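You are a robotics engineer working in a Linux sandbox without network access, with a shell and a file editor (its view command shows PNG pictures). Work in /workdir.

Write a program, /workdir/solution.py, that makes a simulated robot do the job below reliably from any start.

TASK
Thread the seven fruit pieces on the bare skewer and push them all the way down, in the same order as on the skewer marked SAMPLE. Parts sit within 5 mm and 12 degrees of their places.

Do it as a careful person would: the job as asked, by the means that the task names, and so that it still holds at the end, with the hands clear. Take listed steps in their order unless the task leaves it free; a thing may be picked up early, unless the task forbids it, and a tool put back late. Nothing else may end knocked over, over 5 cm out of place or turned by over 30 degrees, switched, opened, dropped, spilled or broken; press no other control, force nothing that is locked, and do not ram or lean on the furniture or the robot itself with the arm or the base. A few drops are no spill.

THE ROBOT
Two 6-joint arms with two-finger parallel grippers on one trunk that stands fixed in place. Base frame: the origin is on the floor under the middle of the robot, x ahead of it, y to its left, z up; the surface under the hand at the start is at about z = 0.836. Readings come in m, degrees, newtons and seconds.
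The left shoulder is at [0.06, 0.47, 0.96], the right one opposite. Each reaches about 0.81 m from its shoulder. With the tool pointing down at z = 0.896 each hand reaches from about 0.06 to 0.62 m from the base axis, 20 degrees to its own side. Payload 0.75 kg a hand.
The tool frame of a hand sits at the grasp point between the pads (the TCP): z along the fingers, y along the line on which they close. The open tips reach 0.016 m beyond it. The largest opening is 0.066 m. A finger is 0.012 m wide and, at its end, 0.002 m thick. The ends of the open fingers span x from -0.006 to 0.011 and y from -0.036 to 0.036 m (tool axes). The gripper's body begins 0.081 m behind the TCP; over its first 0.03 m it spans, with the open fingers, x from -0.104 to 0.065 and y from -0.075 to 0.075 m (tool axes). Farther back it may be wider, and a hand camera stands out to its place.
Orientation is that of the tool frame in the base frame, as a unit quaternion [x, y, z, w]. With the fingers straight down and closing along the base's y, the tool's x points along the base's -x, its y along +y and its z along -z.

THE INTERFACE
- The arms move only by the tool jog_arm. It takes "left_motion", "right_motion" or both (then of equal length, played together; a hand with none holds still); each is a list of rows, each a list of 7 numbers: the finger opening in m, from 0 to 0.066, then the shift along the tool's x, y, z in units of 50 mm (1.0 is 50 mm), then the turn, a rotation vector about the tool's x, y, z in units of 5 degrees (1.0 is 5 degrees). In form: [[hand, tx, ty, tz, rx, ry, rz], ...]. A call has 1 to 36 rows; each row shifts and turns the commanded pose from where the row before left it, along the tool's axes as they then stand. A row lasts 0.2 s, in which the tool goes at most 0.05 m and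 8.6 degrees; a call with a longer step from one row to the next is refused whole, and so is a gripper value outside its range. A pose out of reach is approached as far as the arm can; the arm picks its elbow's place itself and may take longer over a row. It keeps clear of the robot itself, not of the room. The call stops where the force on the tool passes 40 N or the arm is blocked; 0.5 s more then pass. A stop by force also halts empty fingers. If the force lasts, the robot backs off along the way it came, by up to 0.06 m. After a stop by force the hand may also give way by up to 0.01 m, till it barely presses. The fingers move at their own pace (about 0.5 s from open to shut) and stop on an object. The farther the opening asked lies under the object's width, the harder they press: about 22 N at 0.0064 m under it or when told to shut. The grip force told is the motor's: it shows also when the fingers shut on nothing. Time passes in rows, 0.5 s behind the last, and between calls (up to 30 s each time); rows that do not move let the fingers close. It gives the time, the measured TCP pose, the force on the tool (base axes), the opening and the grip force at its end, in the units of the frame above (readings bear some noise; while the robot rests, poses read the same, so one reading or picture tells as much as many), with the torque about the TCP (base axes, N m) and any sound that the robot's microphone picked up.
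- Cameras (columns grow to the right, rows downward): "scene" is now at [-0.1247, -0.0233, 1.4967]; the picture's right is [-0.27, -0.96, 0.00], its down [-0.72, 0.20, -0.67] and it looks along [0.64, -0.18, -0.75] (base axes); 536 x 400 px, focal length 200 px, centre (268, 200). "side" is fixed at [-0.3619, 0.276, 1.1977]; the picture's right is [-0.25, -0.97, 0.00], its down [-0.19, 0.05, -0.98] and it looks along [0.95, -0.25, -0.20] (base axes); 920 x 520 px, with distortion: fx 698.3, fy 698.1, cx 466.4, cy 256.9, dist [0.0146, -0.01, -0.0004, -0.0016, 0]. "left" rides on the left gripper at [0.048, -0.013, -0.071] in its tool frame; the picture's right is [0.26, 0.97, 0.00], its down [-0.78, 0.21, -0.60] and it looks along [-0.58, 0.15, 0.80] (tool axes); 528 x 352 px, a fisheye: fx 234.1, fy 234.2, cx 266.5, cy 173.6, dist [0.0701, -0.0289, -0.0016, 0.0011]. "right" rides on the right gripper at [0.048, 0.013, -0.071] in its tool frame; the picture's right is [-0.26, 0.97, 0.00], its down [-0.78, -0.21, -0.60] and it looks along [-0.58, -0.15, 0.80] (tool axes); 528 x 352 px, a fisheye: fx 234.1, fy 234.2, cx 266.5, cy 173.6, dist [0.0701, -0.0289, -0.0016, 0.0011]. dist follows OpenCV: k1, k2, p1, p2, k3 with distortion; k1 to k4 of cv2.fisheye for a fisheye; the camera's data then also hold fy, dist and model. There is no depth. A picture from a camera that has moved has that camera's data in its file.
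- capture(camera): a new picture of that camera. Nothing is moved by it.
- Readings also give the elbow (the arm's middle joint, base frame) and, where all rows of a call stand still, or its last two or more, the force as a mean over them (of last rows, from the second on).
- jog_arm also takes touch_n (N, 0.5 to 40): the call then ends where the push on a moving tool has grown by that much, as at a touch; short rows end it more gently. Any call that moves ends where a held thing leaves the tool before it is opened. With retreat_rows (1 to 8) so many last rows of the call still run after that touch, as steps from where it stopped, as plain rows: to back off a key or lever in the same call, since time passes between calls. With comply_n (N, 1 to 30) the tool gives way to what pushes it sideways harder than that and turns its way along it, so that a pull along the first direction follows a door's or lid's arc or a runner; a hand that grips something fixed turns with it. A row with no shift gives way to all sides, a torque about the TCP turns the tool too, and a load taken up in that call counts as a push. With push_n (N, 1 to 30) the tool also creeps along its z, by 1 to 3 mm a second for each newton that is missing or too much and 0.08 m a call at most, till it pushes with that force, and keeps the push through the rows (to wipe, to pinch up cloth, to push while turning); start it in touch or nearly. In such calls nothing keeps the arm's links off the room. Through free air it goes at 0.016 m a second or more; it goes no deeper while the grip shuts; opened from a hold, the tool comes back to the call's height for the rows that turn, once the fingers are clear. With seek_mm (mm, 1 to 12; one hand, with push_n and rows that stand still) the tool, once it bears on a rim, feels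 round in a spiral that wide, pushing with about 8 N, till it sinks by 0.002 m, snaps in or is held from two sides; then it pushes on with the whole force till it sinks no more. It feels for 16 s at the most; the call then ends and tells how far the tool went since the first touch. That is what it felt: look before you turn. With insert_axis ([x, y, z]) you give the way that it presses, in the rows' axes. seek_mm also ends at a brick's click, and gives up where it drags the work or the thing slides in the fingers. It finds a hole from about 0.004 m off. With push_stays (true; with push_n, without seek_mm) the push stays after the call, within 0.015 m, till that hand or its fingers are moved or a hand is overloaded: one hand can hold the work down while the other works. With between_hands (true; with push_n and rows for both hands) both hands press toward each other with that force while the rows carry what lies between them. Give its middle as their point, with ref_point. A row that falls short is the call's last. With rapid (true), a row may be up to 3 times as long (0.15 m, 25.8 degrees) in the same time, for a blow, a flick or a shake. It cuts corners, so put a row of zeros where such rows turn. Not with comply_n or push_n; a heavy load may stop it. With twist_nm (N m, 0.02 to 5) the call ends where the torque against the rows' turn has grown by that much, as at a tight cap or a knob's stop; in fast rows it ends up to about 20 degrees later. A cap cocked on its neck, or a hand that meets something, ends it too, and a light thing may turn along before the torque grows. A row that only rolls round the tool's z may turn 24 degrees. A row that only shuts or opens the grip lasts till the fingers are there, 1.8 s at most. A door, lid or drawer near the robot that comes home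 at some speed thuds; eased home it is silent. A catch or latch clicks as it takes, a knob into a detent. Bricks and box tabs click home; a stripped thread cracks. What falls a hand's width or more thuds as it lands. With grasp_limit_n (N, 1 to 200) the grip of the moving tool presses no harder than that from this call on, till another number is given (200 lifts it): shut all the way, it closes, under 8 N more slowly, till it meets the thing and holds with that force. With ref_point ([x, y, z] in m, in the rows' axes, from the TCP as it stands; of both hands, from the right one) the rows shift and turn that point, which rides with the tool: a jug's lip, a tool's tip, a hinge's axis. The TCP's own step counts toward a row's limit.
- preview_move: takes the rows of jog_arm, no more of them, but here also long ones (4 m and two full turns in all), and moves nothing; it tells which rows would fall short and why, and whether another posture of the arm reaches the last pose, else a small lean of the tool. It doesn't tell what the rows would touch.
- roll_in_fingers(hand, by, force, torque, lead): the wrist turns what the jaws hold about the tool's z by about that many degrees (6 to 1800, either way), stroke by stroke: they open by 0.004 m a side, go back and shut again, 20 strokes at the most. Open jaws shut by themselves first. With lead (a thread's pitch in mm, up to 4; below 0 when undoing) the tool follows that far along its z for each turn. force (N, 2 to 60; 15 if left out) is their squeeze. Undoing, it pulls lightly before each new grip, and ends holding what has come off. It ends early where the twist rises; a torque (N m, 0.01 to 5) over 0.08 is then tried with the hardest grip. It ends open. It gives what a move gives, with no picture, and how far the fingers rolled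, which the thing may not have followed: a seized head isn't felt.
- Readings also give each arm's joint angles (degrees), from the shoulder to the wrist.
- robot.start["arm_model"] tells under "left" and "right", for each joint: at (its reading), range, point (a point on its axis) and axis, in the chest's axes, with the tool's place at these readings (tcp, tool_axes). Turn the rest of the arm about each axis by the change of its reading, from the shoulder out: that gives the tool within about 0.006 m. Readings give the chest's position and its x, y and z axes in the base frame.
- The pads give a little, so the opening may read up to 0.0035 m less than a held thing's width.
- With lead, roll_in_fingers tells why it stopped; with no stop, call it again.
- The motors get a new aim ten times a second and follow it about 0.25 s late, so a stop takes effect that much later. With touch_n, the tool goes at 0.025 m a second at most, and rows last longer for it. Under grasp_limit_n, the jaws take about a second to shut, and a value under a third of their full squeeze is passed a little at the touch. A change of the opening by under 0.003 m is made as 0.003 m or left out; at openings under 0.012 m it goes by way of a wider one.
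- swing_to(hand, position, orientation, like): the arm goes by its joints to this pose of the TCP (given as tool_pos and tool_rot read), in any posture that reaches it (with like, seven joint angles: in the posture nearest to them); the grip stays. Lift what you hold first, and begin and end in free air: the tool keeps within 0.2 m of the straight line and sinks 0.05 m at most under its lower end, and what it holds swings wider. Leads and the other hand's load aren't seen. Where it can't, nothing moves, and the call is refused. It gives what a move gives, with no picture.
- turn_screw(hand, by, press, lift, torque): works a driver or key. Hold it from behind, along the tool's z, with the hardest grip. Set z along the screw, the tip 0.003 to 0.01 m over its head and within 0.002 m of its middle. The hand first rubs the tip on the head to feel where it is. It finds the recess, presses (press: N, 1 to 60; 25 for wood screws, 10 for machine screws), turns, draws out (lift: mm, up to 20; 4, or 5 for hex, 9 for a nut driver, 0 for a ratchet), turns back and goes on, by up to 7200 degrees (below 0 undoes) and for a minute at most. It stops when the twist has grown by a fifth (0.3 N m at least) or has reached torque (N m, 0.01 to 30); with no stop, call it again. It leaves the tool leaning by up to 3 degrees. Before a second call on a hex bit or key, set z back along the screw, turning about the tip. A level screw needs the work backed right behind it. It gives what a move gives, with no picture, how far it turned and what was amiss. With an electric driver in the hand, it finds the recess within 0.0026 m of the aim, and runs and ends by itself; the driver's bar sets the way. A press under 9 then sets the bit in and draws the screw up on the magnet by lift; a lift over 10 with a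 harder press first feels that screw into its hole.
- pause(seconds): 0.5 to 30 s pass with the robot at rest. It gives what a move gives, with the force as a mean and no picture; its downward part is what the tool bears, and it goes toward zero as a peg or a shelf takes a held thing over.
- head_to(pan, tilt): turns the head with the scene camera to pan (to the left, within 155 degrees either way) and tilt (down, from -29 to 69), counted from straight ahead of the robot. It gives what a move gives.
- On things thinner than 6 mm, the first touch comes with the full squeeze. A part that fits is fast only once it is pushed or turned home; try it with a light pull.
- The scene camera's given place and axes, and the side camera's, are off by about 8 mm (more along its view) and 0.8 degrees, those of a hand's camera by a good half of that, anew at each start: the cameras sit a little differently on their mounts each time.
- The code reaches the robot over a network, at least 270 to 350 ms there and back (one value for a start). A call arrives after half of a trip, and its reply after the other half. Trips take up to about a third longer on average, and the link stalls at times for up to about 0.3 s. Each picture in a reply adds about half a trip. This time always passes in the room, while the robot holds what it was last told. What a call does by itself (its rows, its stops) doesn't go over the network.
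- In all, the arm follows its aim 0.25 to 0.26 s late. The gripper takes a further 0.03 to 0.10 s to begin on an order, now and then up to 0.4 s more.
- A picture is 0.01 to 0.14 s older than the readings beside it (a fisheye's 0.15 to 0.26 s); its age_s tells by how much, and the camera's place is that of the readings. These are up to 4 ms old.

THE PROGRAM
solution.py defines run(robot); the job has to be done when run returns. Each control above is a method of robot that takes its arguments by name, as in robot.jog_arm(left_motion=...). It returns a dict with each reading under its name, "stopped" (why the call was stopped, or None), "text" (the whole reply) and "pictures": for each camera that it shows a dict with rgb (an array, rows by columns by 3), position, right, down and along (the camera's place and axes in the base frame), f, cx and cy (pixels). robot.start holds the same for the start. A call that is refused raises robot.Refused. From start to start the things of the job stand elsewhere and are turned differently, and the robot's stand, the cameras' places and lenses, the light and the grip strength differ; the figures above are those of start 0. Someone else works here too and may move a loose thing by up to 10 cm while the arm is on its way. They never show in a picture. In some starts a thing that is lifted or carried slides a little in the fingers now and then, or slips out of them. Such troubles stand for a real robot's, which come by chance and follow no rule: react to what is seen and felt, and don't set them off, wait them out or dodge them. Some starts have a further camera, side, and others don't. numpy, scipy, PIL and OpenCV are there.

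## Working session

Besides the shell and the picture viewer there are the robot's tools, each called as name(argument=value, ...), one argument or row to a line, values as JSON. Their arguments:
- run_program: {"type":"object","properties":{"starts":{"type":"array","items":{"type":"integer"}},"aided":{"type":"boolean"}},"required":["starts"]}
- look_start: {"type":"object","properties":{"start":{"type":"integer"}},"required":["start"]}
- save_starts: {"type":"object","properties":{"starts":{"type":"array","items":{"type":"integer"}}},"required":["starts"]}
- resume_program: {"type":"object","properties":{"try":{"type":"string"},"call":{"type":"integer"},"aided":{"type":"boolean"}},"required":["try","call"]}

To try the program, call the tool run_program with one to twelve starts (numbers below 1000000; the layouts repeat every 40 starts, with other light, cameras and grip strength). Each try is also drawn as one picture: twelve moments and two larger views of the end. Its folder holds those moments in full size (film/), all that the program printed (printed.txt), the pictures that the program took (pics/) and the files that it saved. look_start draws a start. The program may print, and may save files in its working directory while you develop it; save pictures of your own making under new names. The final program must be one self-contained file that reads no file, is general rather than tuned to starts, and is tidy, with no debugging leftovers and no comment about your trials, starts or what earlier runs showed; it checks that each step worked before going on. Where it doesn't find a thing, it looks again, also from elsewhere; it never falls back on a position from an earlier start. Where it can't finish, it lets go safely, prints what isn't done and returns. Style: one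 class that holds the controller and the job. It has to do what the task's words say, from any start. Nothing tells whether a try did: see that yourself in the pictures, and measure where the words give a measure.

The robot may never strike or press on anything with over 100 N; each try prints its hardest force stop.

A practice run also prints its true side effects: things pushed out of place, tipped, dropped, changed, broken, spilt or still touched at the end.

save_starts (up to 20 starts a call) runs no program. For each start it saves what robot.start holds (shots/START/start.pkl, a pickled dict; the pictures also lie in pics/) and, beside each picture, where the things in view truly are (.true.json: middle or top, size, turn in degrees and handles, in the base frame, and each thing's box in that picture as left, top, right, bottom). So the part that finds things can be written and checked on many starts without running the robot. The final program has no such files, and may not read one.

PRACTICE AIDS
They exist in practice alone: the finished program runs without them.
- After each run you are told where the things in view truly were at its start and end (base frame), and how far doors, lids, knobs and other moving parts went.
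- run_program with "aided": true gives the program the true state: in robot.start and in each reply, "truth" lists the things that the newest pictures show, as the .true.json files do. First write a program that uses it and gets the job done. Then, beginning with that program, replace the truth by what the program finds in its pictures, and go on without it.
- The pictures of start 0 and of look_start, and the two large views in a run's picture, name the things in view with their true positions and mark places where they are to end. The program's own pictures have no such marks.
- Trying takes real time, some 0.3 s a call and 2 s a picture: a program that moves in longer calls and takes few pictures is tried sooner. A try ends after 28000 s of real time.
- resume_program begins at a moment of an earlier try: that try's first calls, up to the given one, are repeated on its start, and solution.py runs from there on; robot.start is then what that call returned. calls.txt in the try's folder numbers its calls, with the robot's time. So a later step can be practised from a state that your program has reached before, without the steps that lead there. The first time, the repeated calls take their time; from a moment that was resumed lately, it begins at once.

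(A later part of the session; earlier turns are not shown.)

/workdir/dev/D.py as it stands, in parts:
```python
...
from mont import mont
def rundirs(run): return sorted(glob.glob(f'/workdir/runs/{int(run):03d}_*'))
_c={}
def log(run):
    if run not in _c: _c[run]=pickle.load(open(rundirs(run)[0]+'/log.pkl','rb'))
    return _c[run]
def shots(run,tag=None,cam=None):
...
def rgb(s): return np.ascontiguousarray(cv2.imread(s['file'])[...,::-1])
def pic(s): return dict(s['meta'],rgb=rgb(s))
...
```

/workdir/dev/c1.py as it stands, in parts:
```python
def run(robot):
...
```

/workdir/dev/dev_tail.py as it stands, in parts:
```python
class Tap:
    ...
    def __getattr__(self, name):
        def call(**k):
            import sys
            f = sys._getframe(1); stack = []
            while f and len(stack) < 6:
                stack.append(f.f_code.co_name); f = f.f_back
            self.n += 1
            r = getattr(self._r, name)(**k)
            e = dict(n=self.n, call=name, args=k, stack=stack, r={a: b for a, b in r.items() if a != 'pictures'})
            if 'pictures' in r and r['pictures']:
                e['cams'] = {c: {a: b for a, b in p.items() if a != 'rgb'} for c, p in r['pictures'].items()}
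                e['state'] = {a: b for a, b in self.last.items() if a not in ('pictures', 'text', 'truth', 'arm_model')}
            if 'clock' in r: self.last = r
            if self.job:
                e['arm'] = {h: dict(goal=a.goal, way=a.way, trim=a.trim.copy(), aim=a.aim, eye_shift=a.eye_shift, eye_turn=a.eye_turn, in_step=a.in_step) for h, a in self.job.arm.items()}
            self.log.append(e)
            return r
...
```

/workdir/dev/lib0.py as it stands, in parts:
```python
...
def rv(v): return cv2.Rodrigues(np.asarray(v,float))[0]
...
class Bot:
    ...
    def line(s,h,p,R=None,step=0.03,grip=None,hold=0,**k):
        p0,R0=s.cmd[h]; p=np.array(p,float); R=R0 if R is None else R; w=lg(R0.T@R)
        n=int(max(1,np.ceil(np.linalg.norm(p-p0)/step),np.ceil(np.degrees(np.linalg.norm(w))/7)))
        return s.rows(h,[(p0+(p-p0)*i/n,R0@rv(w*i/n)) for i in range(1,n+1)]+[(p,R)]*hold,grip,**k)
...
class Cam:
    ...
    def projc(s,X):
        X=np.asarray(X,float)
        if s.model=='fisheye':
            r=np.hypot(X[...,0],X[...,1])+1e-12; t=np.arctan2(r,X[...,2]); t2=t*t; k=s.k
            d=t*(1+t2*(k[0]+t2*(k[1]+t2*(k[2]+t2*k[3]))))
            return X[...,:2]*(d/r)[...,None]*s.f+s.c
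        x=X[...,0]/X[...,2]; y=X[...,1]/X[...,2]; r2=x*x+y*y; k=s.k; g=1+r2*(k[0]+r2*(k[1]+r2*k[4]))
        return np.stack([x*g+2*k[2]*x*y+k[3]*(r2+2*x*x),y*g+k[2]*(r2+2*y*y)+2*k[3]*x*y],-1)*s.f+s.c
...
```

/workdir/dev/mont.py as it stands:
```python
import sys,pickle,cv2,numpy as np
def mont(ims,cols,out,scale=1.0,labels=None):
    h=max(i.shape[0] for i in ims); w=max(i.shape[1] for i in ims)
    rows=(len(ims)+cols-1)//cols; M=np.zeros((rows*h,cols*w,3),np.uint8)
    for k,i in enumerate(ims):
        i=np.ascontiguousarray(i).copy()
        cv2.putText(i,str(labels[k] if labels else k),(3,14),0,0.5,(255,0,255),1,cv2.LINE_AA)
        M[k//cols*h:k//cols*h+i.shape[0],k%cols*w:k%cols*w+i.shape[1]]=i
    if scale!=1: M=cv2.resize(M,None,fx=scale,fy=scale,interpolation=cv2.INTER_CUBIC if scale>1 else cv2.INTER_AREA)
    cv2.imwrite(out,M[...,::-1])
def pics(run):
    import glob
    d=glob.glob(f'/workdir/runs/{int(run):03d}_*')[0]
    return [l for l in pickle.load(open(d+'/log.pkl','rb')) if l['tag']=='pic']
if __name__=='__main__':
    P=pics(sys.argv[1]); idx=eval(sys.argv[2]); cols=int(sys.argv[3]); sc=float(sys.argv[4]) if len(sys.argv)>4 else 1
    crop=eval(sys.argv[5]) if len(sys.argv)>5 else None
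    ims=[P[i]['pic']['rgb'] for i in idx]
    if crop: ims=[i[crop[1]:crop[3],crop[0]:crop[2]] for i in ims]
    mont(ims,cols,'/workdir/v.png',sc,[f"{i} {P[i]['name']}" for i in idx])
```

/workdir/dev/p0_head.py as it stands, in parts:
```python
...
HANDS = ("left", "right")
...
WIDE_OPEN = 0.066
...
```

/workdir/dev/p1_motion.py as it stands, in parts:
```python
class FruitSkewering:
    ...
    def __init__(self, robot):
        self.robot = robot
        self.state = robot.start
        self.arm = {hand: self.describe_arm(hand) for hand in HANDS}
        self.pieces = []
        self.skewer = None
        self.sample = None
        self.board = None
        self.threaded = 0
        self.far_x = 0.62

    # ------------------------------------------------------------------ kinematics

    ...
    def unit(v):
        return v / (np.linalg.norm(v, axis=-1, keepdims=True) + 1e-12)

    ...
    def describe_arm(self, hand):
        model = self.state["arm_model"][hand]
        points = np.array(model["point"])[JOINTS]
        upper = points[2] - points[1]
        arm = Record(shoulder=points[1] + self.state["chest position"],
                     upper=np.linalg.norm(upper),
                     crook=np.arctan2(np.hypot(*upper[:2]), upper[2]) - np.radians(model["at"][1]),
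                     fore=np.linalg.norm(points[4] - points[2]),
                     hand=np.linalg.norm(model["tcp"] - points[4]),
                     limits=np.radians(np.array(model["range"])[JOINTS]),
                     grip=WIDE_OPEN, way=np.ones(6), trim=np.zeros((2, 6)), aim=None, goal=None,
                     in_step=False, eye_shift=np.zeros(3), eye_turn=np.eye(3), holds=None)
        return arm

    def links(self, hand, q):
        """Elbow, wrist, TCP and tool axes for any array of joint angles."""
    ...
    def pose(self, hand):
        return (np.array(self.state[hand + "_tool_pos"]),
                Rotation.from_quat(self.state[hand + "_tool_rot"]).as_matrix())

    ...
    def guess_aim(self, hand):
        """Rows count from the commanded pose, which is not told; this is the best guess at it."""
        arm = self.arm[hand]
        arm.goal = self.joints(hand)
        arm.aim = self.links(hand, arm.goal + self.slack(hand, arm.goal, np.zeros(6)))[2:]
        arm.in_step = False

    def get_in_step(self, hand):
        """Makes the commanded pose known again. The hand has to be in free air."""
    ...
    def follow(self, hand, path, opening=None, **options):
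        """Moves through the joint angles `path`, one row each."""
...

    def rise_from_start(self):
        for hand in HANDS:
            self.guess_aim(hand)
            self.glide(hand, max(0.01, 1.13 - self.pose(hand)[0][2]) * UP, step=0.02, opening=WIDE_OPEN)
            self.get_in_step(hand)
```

```bash
cd /workdir/dev; python3 - <<'E'
s=open('p1_motion.py').read()
old=s[s.index("    def rise_from_start"):]
s=s.replace(old,'''    def rise_from_start(self):
        """Tips both arms back at the shoulder, which lifts the fingers over the skewers."""
        for hand in HANDS:
            self.guess_aim(hand)
            path = self.arm[hand].goal - np.outer(np.linspace(0.01, 0.3, 30), np.eye(6)[1])
            high = self.links(hand, path)[2][:, 2] > 1.125
            self.follow(hand, path[np.linspace(0, max(high.argmax(), 3), 4).astype(int)], WIDE_OPEN)
            self.get_in_step(hand)
''')
open('p1_motion.py','w').write(s)
s=open('D.py').read()
s=s.replace("def rundirs(run): return sorted(glob.glob(f'/workdir/runs/{int(run):03d}_*'))","""def rundirs(run):
    if isinstance(run,str):
        a,b=run.split('s'); return glob.glob(f'/workdir/runs/{int(a):03d}_start{b}')
    return sorted(glob.glob(f'/workdir/runs/{int(run):03d}_*'))
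def runs(*ns): return [f"{n}s{d.split('start')[-1]}" for n in ns for d in rundirs(n)]""")
open('D.py','w').write(s)
E
python3 -c "
from D import *
ims=[]
for r in ['15s5','16s25','16s18']:
    for c in ('left','right'):
        S=[s for s in shots(r,cam=c) if s['state'][c+'_grip_width']>0.065][:4]
        M=np.max([cv2.GaussianBlur(rgb(s),(0,0),0.7) for s in S],0); ims.append(M[80:352])
mont(ims,2,'/workdir/v.png',1.4)
print([(s['cam'],s['state'][s['cam']+'_grip_width']) for s in shots('16s25')])
"
```

```text
[('right', 0.066), ('right', 0.066), ('right', 0.066), ('right', 0.066), ('left', 0.066), ('left', 0.066), ('left', 0.066), ('left', 0.066), ('left', 0.066), ('left', 0.066), ('left', 0.066), ('left', 0.066), ('left', 0.066), ('left', 0.066), ('left', 0.066), ('left', 0.066), ('left', 0.066), ('left', 0.066), ('left', 0.066), ('left', 0.066), ('right', 0.066), ('right', 0.066), ('right', 0.066), ('left', 0.066), ('left', 0.066), ('left', 0.0394), ('left', 0.0218), ('left', 0.0)]
```

View /workdir/v.png

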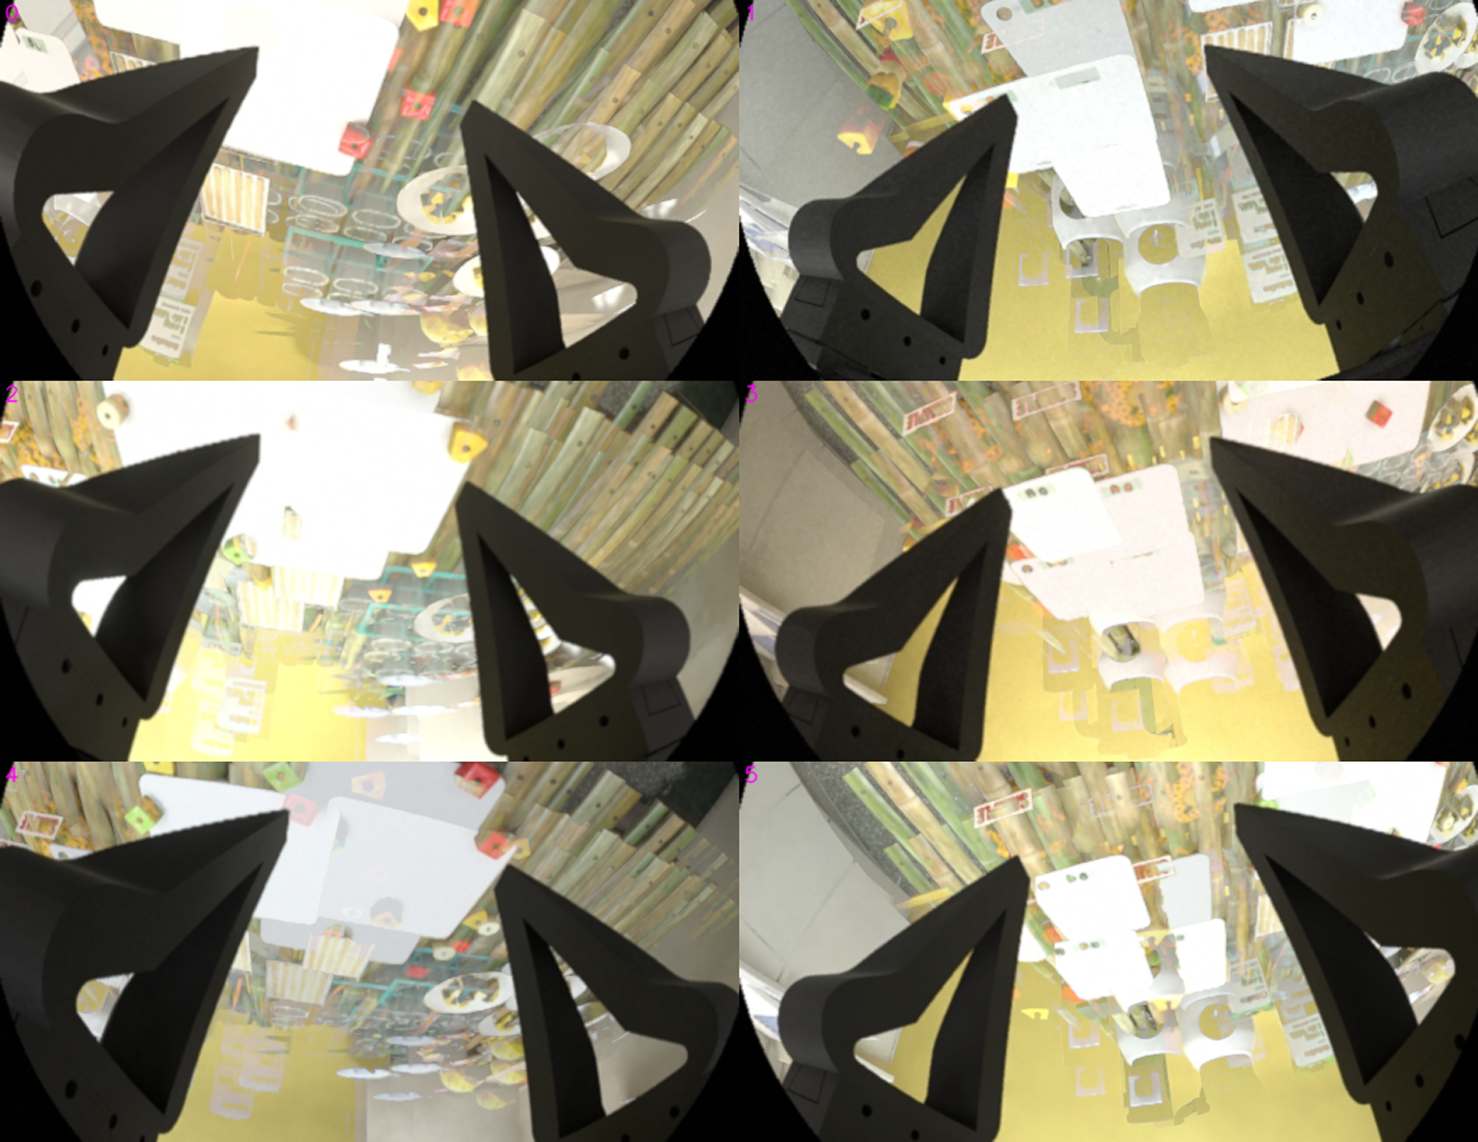

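```bash
cd /workdir/dev; cat > fingerba.py <<'E'
from D import *
from lib0 import Cam, rv
from scipy.spatial.transform import Rotation as Rot
from scipy.optimize import least_squares
from scipy.ndimage import map_coordinates
def mount(s,c):
    st=s['state']; R=Rot.from_quat(st[c+'_tool_rot']).as_matrix(); p=np.array(st[c+'_tool_pos']); m=s['meta']
    return R.T@(m['position']-p), R.T@np.array([m['right'],m['down'],m['along']]).T
data=[];cams=[]
for r in ['15s5']+runs(16):
    for c in ('left','right'):
        A=shots(r,cam=c); S=[s for s in A if s['state'][c+'_grip_width']>0.065]
        if not S: continue
        M=np.max([cv2.GaussianBlur(rgb(s).mean(2),(0,0),0.8) for s in S],0)
        ms=[mount(s,c) for s in S]; p=np.mean([m[0] for m in ms],0); R=np.mean([m[1] for m in ms],0)
        print(r,c,(p*1000).round(2),(np.std([m[0] for m in ms],0)*1000).round(2),R[:,2].round(4))
        cam=Cam(pic(S[0])); cam.p=p; u,_,v=np.linalg.svd(R); cam.R=u@v; cams.append(cam); data.append((len(cams)-1,0.066,M))
        for s in A:
            if s['state'][c+'_grip_width']<0.06: data.append((len(cams)-1,s['state'][c+'_grip_width'],cv2.GaussianBlur(rgb(s).mean(2),(0,0),0.8)))
G=np.array([[.010,.018,-.012],[.004,.001,.016],[-.003,0,.016],[-.010,.003,-.04]])
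def outline(G,w,cam,x,side,segs=(0,1,2)):
    P=(G+[0,w/2,0])*[1,side,1]; out=[]
    for i in segs:
        t=np.linspace(.15,.85,(10,5,14)[i])[:,None]; X=P[i]+(P[i+1]-P[i])*t
        f=lambda X:cam.projc((X-cam.p-x[:3])@cam.R@rv(x[3:]))
        uv=f(X); d=f(X+1e-3*(P[i+1]-P[i]))-uv; d/=np.linalg.norm(d,axis=1)[:,None]
        out.append((uv,np.c_[d[:,1],-d[:,0]]*-side))
    return np.vstack([o[0] for o in out]),np.vstack([o[1] for o in out])
X=np.zeros((len(cams),6))
for it,rng in enumerate((22,14,8,5,3,3,3)):
    obs=[]
    for k,w,M in data:
        for side in (1,-1):
            segs=(0,1,2) if w>0.01 else (0,)
            uv,n=outline(G,w,cams[k],X[k],side,segs); s=np.arange(-rng,rng+.01,.1)
            Q=uv[:,None]+n[:,None]*s[:,None]; g=lambda Q:map_coordinates(M,[Q[...,1],Q[...,0]],order=1)
            a,b=g(Q+n[:,None]),g(Q-n[:,None]); e=(a-b)*(g(Q-3*n[:,None])<75); wt=np.maximum(e-.7*e.max(1,keepdims=True),0)+1e-9
            best=(wt*s).sum(1)/wt.sum(1); obs.append((k,w,side,segs,uv+n*best[:,None],n,e.max(1)>20))
    def res(v):
        G_=v[:12].reshape(4,3); X_=v[12:].reshape(-1,6); r=[]
        for k,w,side,segs,q,n,ok in obs:
            uv,n=outline(G_,w,cams[k],X_[k],side,segs); r.append(((uv-q)*n).sum(1)*ok/0.5)
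        return np.r_[np.concatenate(r),(X_/[.003,.003,.003,.006,.006,.006]).ravel(),(G_[0,2]+.012)/1e-4,(G_[3,2]+.04)/1e-4,((G_[1,2]+G_[2,2])/2-.016)/1e-3,(G_-G).ravel()/.01]
    o=least_squares(res,np.r_[G.ravel(),X.ravel()],loss='soft_l1',x_scale=1e-3,max_nfev=12); G=o.x[:12].reshape(4,3); X=o.x[12:].reshape(-1,6)
    print(it,np.median(np.abs(o.fun[:-90]))*.5,(G*1000).round(2).tolist())
print(np.c_[X[:,:3]*1000,np.degrees(X[:,3:])].round(2))
ims=[]
for k,w,M in [data[i] for i in (0,1,2,3,4,9)]:
    im=cv2.resize(np.dstack([M]*3).astype('u1')[90:290,130:400],None,fx=2,fy=2)
    for side in (1,-1):
        for u in outline(G,w,cams[k],X[k],side)[0]: cv2.circle(im,tuple(((u-[130,90])*2+.5).round().astype(int)),1,(255,0,0),-1)
    ims.append(im)
mont(ims,3,'/workdir/v.png',.9)
E
time python3 fingerba.py
```

```text
15s5 left [ 47.24 -12.75 -70.57] [0.37 0.5  0.3 ] [-0.5774  0.1522  0.8022]
15s5 right [ 48.36  12.13 -71.25] [0.44 0.38 0.3 ] [-0.5769 -0.1532  0.8023]
16s18 left [ 48.75 -12.64 -71.3 ] [0.32 0.25 0.23] [-0.5778  0.1524  0.8018]
16s18 right [ 48.01  13.39 -71.14] [0.25 0.34 0.16] [-0.5776 -0.1529  0.8019]
16s19 left [ 47.17 -12.45 -70.52] [0.26 0.46 0.36] [-0.5765  0.1528  0.8027]
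16s19 right [ 48.06  11.89 -71.1 ] [0.55 0.26 0.29] [-0.5771 -0.1517  0.8024]
16s2 left [ 47.52 -12.63 -70.6 ] [0.3  0.34 0.32] [-0.5775  0.152   0.8021]
16s2 right [ 48.19  12.07 -71.05] [0.34 0.29 0.11] [-0.5773 -0.1541  0.8018]
16s25 left [ 48.28 -13.46 -71.09] [0.4  0.2  0.29] [-0.5761  0.1531  0.8029]
16s25 right [ 48.39  13.48 -71.08] [0.27 0.33 0.27] [-0.5772 -0.1527  0.8022]
16s38 left [ 47.84 -11.8  -71.03] [0.43 0.25 0.27] [-0.5777  0.1533  0.8017]
16s38 right [ 48.51  12.48 -70.11] [0.39 0.21 0.22] [-0.5777 -0.1519  0.802 ]
0 0.3788085539000178 [[13.6, 12.05, -11.44], [7.64, -0.04, 17.35], [-2.07, 0.03, 13.16], [-20.37, 4.74, -39.99]]
1 0.279834921230587 [[13.61, 12.5, -11.99], [8.18, 0.26, 15.69], [-1.67, -0.04, 14.39], [-22.33, 6.0, -40.0]]
2 0.21128423806339686 [[13.44, 12.58, -12.0], [7.79, 0.25, 16.18], [-2.19, -0.01, 15.43], [-23.87, 6.56, -40.0]]
3 0.18153961016362588 [[13.7, 12.19, -12.0], [7.87, 0.25, 16.23], [-2.22, 0.04, 15.71], [-24.05, 6.68, -40.0]]
4 0.1669442319787904 [[13.6, 12.41, -12.0], [7.79, 0.27, 16.29], [-2.22, -0.03, 15.55], [-24.16, 6.7, -40.0]]
5 0.16343667908034382 [[13.58, 12.47, -12.0], [7.79, 0.28, 16.31], [-2.23, -0.02, 15.58], [-24.1, 6.64, -40.0]]
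6 0.16402416599609876 [[13.56, 12.53, -12.0], [7.8, 0.28, 16.32], [-2.22, -0.01, 15.6], [-24.07, 6.61, -40.0]]
[[ 1.220e+00  2.180e+00 -2.000e-02  3.700e-01  5.700e-01 -4.800e-01]
 [ 1.980e+00  5.070e+00 -6.310e+00 -3.600e-01 -7.800e-01  1.400e-01]
 [-3.770e+00 -8.690e+00  4.900e+00 -1.000e-02  1.010e+00  1.000e-02]
 [ 2.700e-01 -2.960e+00  1.180e+00 -7.000e-01 -1.210e+00  7.000e-02]
 [-1.400e+00  1.880e+00 -2.960e+00  6.100e-01 -5.000e-01  3.000e-02]
 [-5.680e+00 -8.600e-01  2.560e+00 -4.900e-01 -2.100e-01 -4.000e-02]
 [ 2.750e+00 -1.500e+00 -6.010e+00  5.000e-01 -2.000e-01 -1.700e-01]
 [ 1.850e+00  5.140e+00 -2.040e+00 -6.100e-01 -6.400e-01 -1.800e-01]
 [ 3.800e+00  3.890e+00 -2.840e+00  1.300e-01 -1.900e-01  4.600e-01]
 [ 2.700e+00  4.410e+00  1.210e+00 -7.000e-01 -1.030e+00  1.600e-01]
 [-4.040e+00 -6.200e-01  2.320e+00  9.000e-02 -4.000e-01  4.900e-01]
 [-3.750e+00 -2.240e+00  2.679e+01  2.000e-01  3.000e-01 -1.160e+00]]
real	0m37.480s
user	0m41.871s
sys	0m0.196s
```

View /workdir/v.png

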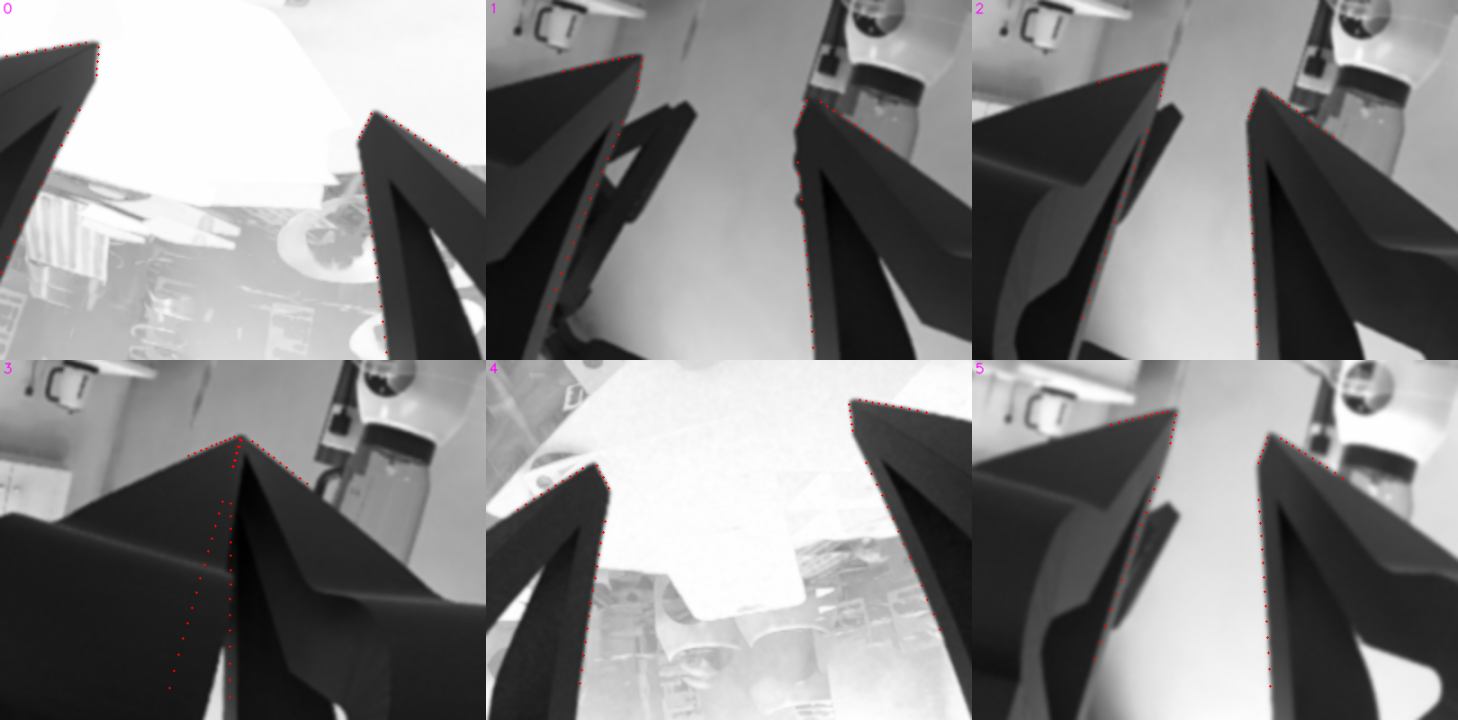

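```bash
cd /workdir/dev; cat > colstat.py <<'E'
from D import *
K={'waterm':(255,0,0),'honey':(0,170,0),'wedge':(230,170,0),'banana':(0,0,255)}
ims=[]
for r in ['15s5']+runs(16):
    for c in ('left','right'):
        S=shots(r,cam=c)
        if not S: continue
        P=np.full((260,360,3),255,np.uint8); bg=[]
        def feat(x):
            x=x.reshape(-1,3).astype(float)+8; l=np.log(x); return np.c_[130+(l[:,0]-l[:,1])*170,230-((l[:,0]+l[:,1])/2-l[:,2])*120].astype(int)
        def put(x,col):
            f=feat(x); f=f[(f[:,0]>=0)&(f[:,0]<360)&(f[:,1]>=0)&(f[:,1]<260)]; P[f[:,1],f[:,0]]=col
        for s in S:
            if s['tag'] in('hover','near'):
                im=cv2.GaussianBlur(rgb(s),(0,0),.8); m=np.zeros(im.shape[:2],bool); m[:100,120:420]=1; m&=im.max(2)>70
                for t in s['truth']:
                    if 'box' in t and any(k in t['name'] for k in list(K)+['half','sample']): b=t['box']; m[max(b[1]-2,0):b[3]+2,max(b[0]-2,0):b[2]+2]=0
                put(im[m][::9],(170,170,170))
        for s in S:
            if s['tag'] in('hover','near'):
                im=cv2.GaussianBlur(rgb(s),(0,0),.8)
                for t in s['truth']:
                    for k in K:
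                        if k in t['name'] and 'box' in t:
                            b=np.array(t['box']); w=b[2:]-b[:2]
                            if w.min()>35 and b[3]<125 and b[1]>0: a=(b[:2]+w*.24).astype(int); e=(b[2:]-w*.24).astype(int); put(im[a[1]:e[1],a[0]:e[0]].reshape(-1,3)[::3],K[k])
        cv2.line(P,(130,0),(130,260),(0,0,0)); cv2.line(P,(0,230),(360,230),(0,0,0)); ims.append(P)
mont(ims,4,'/workdir/v1.png',1)
E
python3 colstat.py
```

```text
(no output)
```

View /workdir/v1.png

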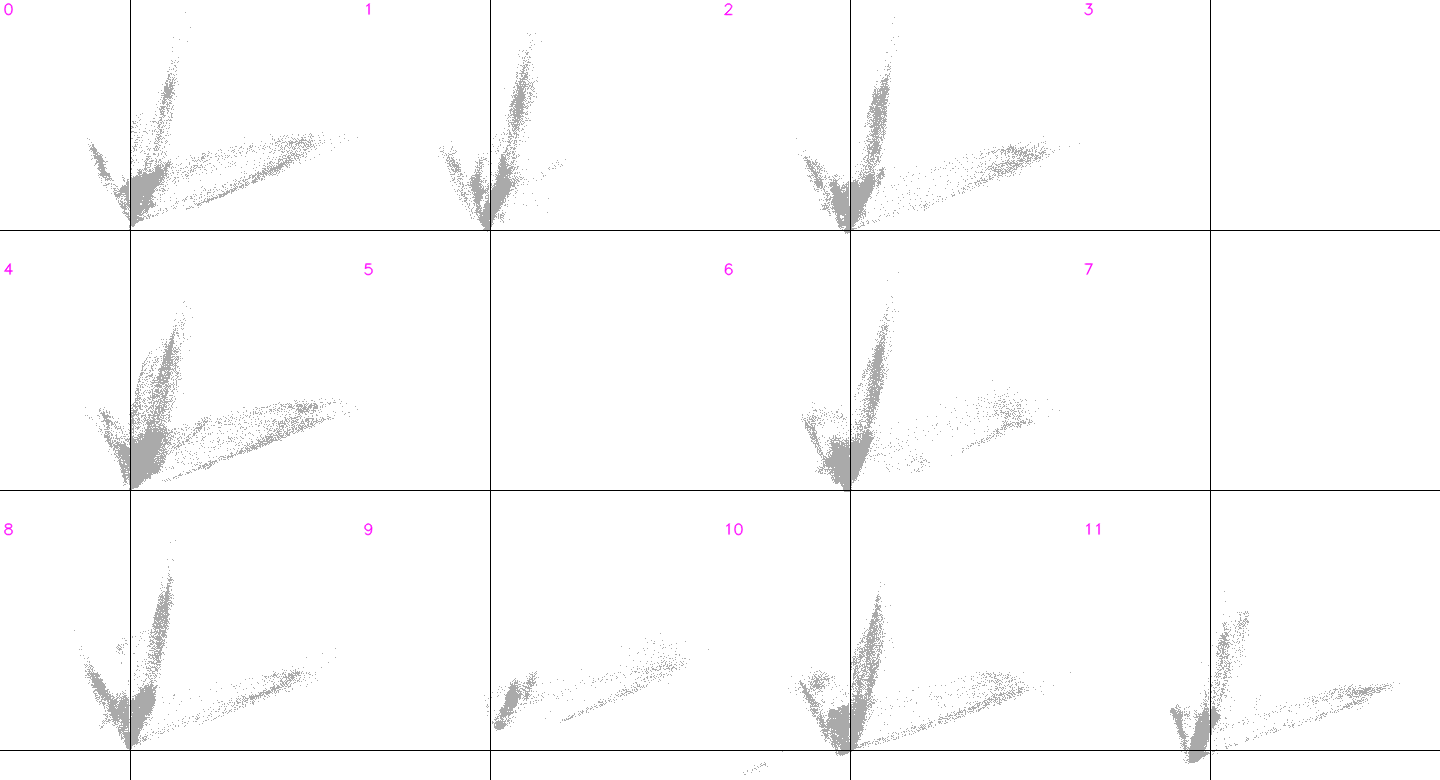

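```bash
cd /workdir/dev; python3 - <<'E'
s=open('p0_head.py').read()
s=s.rstrip()+'''

# A finger's outline as its own camera sees it, in tool axes with y counted from the pad.
FINGER_EDGE = np.array([[13.6, 12.5, -12.0], [7.8, 0.3, 16.3], [-2.2, 0.0, 15.6], [-24.1, 6.6, -40.0]]) / 1000
FINGER_BACK = np.array([[-32, 9, -60], [-10, 60, -70], [20, 50, -48], [19, 30, -30]]) / 1000

# The fruit: outline round the hole, and colour as (red - green, yellow - blue) of the logarithms.
SQUARE = 0.0133 * np.array([[1, 1], [-1, 1], [-1, -1], [1, -1]])
WEDGE = np.array([[16, 0], [13.5, 17], [-16, 8], [-16, -8], [13.5, -17]]) / 1000
ROUND = 0.0151 * np.array([[np.cos(a), np.sin(a)] for a in np.arange(16) * np.pi / 8])
FRUITS = {"watermelon": Record(outline=SQUARE, colour=np.array([0.95, 0.55]), grips=4),
          "honeydew": Record(outline=SQUARE, colour=np.array([-0.2, 0.6]), grips=4),
          "pineapple": Record(outline=WEDGE, colour=np.array([0.2, 1.1]), grips=2),
          "banana": Record(outline=ROUND, colour=np.array([0.06, 0.35]), grips=0)}


'''
open('p0_head.py','w').write(s)
s=open('p1_motion.py').read()
s=s.replace("eye_shift=np.zeros(3), eye_turn=np.eye(3), holds=None)","holds=None, eye=None, eye_axes=None, tint=np.zeros(3))")
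s=s.replace("        self.far_x = 0.62\n","        self.far_x = 0.62\n        self.random = np.random.default_rng(0)\n")
open('p1_motion.py','w').write(s)
s=open('dev_tail.py').read()
s=s.replace("eye_shift=a.eye_shift, eye_turn=a.eye_turn,","eye=a.eye, eye_axes=a.eye_axes, tint=a.tint,")
open('dev_tail.py','w').write(s)
E
cat > p2_vision.py <<'E'

    # ------------------------------------------------------------------ pictures

    def look(self, hand):
        """A new picture of a hand's camera, with the pose from which it was taken."""
        picture = self.robot.capture(camera=hand)["pictures"][hand]
        tcp, tool = self.pose(hand)
        arm = self.arm[hand]
        if arm.eye is None:
            arm.eye = tool.T @ (picture["position"] - tcp)
            axes = np.array([picture["right"], picture["down"], picture["along"]]).T
            arm.eye_axes = Rotation.from_matrix(tool.T @ axes).as_matrix()
        view = Record(hand=hand, tcp=tcp, tool=tool, opening=self.state[hand + "_grip_width"],
                      rgb=np.asarray(picture["rgb"], np.float32), dist=picture["dist"],
                      focal=np.array([picture["f"], picture["fy"]]), middle=np.array([picture["cx"], picture["cy"]]))
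        return self.develop(view)

    def develop(self, view):
        """Places the camera, and turns the picture into lightness and two colour channels."""
        arm = self.arm[view.hand]
        view.origin, view.axes = view.tcp + view.tool @ arm.eye, view.tool @ arm.eye_axes
        red, green, blue = np.log(cv2.GaussianBlur(view.rgb, (0, 0), 0.7) + 8).transpose(2, 0, 1)
        view.shades = np.dstack([(red + green + blue) / 3, red - green, (red + green) / 2 - blue])
        view.shades -= arm.tint.astype(np.float32)
        rows, columns = np.indices(red.shape)
        free = (np.hypot(columns - view.middle[0], rows - view.middle[1]) < 256).astype(np.uint8)
        for side in (1, -1):
            corners = (np.vstack([FINGER_EDGE, FINGER_BACK]) + [0, view.opening / 2, 0]) * [1, side, 1]
            rim = np.linspace(corners, np.roll(corners, -1, 0), 6, axis=1).reshape(-1, 3)
            cv2.fillPoly(free, [self.project(view, view.tcp + rim @ view.tool.T).round().astype(np.int32)], 0)
        view.free = cv2.erode(free, np.ones((5, 5), np.uint8)).astype(np.float32)
        return view

    @staticmethod
    def lens(view, points):
        """Pixels of points that are given in the camera's axes."""
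        aside = np.hypot(points[..., 0], points[..., 1]) + 1e-9
        angle = np.arctan2(aside, points[..., 2])
        bent = angle * np.polyval([*view.dist[::-1], 1], np.minimum(angle ** 2, 2))
        return points[..., :2] * (bent / aside)[..., None] * view.focal + view.middle

    def project(self, view, points):
        return self.lens(view, (points - view.origin) @ view.axes)

    @staticmethod
    def pick(image, pixels):
        """The image's values at any array of pixels; zero outside it."""
        flat = pixels.reshape(-1, 2).astype(np.float32)
        padded = np.vstack([flat, np.zeros((1024 - len(flat) % 1024, 2), np.float32)])
        values = cv2.remap(image, padded.reshape(-1, 1024, 2), None, cv2.INTER_LINEAR)
        return values.reshape(len(padded), -1)[:len(flat)].reshape(pixels.shape[:-1] + image.shape[2:])

    def search(self, score, start, spread, rounds=12, count=120):
        """The numbers that score best, by drawing ever closer round the best ones so far."""
        best, centre, cover = np.array(start, float), np.array(start, float), np.diag(np.square(spread))
        for _ in range(rounds):
            trials = centre + self.random.standard_normal((count, len(centre))) @ np.linalg.cholesky(cover).T
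            trials[0] = best
            scores = score(trials)
            elite = trials[np.argsort(-scores)[:count // 7]]
            cover = 0.3 * cover + 0.7 * (elite - centre).T @ (elite - centre) / len(elite)
            best, centre = elite[0], elite.mean(0)
        return best, scores.max()

    def calibrate(self, views):
        """Finds where a camera sits on its hand from the fingers, which are dark in all its views."""
        view = views[0]
        arm = self.arm[view.hand]
        brightest = np.max([v.rgb.mean(2) for v in views], 0)
        shares = [np.linspace(0.1, 0.9, count)[:, None] for count in (10, 6, 14)]
        edge = np.vstack([FINGER_EDGE[i] + s * (FINGER_EDGE[i + 1] - FINGER_EDGE[i]) for i, s in enumerate(shares)])
        edge = (edge + [0, view.opening / 2, 0]) * np.array([[1, 1, 1], [1, -1, 1]])[:, None]
        pixels = self.lens(view, (edge - arm.eye) @ arm.eye_axes)
        along = self.unit(np.concatenate([np.gradient(part, axis=1) for part in np.split(pixels, [10, 16], 1)], 1))
        outward = along[..., ::-1] * np.array([[-1, 1], [1, -1]])[:, None]
        found = np.zeros(6)
        for blur, ceiling, shift, turn in ((5, 120, 0.005, 1e-4), (2, 150, 0.001, 0.004), (0.8, 255, 0.0004, 0.003)):
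            image = cv2.GaussianBlur(np.minimum(brightest, ceiling), (0, 0), blur)

            def contrast(trials):
                axes = arm.eye_axes @ Rotation.from_rotvec(trials[:, 3:]).as_matrix()
                at = self.lens(view, (edge - arm.eye - trials[:, None, None, :3]) @ axes[:, None])
                step = self.pick(image, at + 1.2 * blur * outward) - self.pick(image, at - 1.2 * blur * outward)
                return step.mean((1, 2)) - 0.1 * np.square(trials / ([0.005] * 3 + [0.006] * 3)).sum(1)

            found, quality = self.search(contrast, found, [shift] * 3 + [turn] * 3, 16, 200)
        if quality < 25:
            return False
        arm.eye, arm.eye_axes = arm.eye + found[:3], arm.eye_axes @ Rotation.from_rotvec(found[3:]).as_matrix()
        for view in views:
            self.develop(view)
        return True
E
cat > H.py <<'E'
"""dev harness: the job class with recorded pictures"""
from D import *
import types,time
from scipy.spatial.transform import Rotation as Rot
G={}
def load(parts=('p0_head.py','p1_motion.py','p2_vision.py')):
    exec(compile(''.join(open('/workdir/dev/'+p).read() for p in parts),'parts','exec'),G); return G
load()
class Fake:
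    def __init__(s,start): s.start=start
    def capture(s,camera): return {'pictures':{camera:s.p}}
def job(run):
    st=log(run)[0]['r']; J=G['FruitSkewering'](Fake(st)); J.run_id=run; return J
def view(J,s):
    J.robot.p=pic(s); J.state=s['state']; v=J.look(s['cam']); v.shot=s; return v
_cal=pickle.load(open('/workdir/dev/cal.pkl','rb')) if glob.glob('/workdir/dev/cal.pkl') else {}
def cjob(run):
    J=job(run)
    for c in ('left','right'):
        if (run,c) not in _cal:
            S=[s for s in shots(run,cam=c) if s['state'][c+'_grip_width']>0.065][:4]
            if not S: continue
            V=[view(J,s) for s in S]; e0=J.arm[c].eye.copy(); ok=J.calibrate(V); _cal[run,c]=(J.arm[c].eye,J.arm[c].eye_axes,J.arm[c].tint)
            pickle.dump(_cal,open('/workdir/dev/cal.pkl','wb'))
        J.arm[c].eye,J.arm[c].eye_axes,J.arm[c].tint=_cal[run,c]
    return J
KIND={'waterm':'watermelon','honey':'honeydew','wedge':'pineapple','banana':'banana'}
def tpieces(T): return [dict(t,kind=v) for t in T for k,v in KIND.items() if k in t['name']]
E
cat > t_cal.py <<'E'
from H import *
ims=[]
for r in ['15s5']+runs(16):
    for c in ('left','right'):
        S=[s for s in shots(r,cam=c) if s['state'][c+'_grip_width']>0.065]
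        if not S: continue
        out=[]
        for sub in (S[:4],S[:2],S[-4:]):
            J=job(r); V=[view(J,s) for s in sub]; a=J.arm[c]; e0,R0=a.eye.copy(),a.eye_axes.copy(); t=time.time(); ok=J.calibrate(V)
            out.append(((np.array([.003,0,.016])-a.eye)@a.eye_axes*1000).round(1))
        print(r,c,ok,((a.eye-e0)*1000).round(1),np.degrees(Rot.from_matrix(R0.T@a.eye_axes).as_rotvec()).round(2),*out,round(time.time()-t,2))
        im=V[-1].rgb.copy(); im[V[-1].free==0,2]+=80; ims.append(im.clip(0,255).astype('u1'))
mont(ims[:6],3,'/workdir/v.png',.8)
E
python3 t_cal.py
```

```text
15s5 left True [ 1.  -0.1  0.2] [-0.4   1.35 -0.43] [ -2.  -13.8  97.2] [ -2.  -13.8  97.1] [ -2.  -13.7  97.1] 0.06
15s5 right True [ 1.9  5.3 -5.9] [-0.46 -0.93  0.19] [ -3.1 -16.3 105. ] [ -3.1 -16.3 105.1] [ -3.1 -16.3 104.8] 0.07
16s18 left True [-3.8 -8.3  4.5] [0.08 0.59 0.  ] [  8.2 -12.5  94.3] [  8.2 -12.4  93.9] [  8.2 -12.5  94.1] 0.06
16s18 right True [-0.3 -2.9  1.1] [-0.42 -1.07 -0.03] [  3.6 -15.2  96.6] [  3.6 -15.2  96.6] [  3.6 -15.2  96.6] 0.06
16s19 left True [-0.6 -0.9 -2.8] [-0.33  0.6  -0.06] [  0.3 -17.2  98.6] [  0.3 -17.2  98.6] [  0.4 -17.1  98.5] 0.06
16s19 right True [-5.5 -0.2  1.7] [-0.44 -0.46  0.08] [ -0.5 -18.6  92.3] [ -0.4 -18.7  92.5] [ -0.4 -18.6  92.3] 0.06
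16s2 left True [ 2.8 -3.6 -6. ] [-0.16  0.59 -0.16] [  2.2 -14.9 103.7] [  2.3 -14.9 103.5] [  2.2 -14.9 103.7] 0.06
16s2 right True [ 2.2  5.4 -2.1] [-0.28 -0.63 -0.13] [ -3.3 -14.3 101.2] [ -3.2 -14.3 101.2] [ -3.3 -14.3 101.2] 0.06
16s25 left True [ 4.5  1.3 -2.6] [-0.64  0.88  0.32] [ -3.  -13.5 102.2] [ -2.9 -13.5 102.1] [ -2.8 -13.5 102.2] 0.06
16s25 right True [2.3 3.7 0.8] [-0.42 -0.85  0.06] [ -3.2 -11.4  99.3] [ -3.2 -11.4  99.3] [ -3.2 -11.4  99.4] 0.06
16s38 left True [-4.4 -3.5  2.7] [-0.42  0.89  0.36] [  2.2 -16.   92.6] [  2.2 -16.   92.5] [  2.3 -16.1  92.8] 0.06
16s38 right True [-9.4  0.5 -0.1] [-0.12 -0.33 -0.16] [ -2.6 -20.6  92. ] [ -2.5 -20.6  92. ] [ -2.5 -20.6  92. ] 0.06
```

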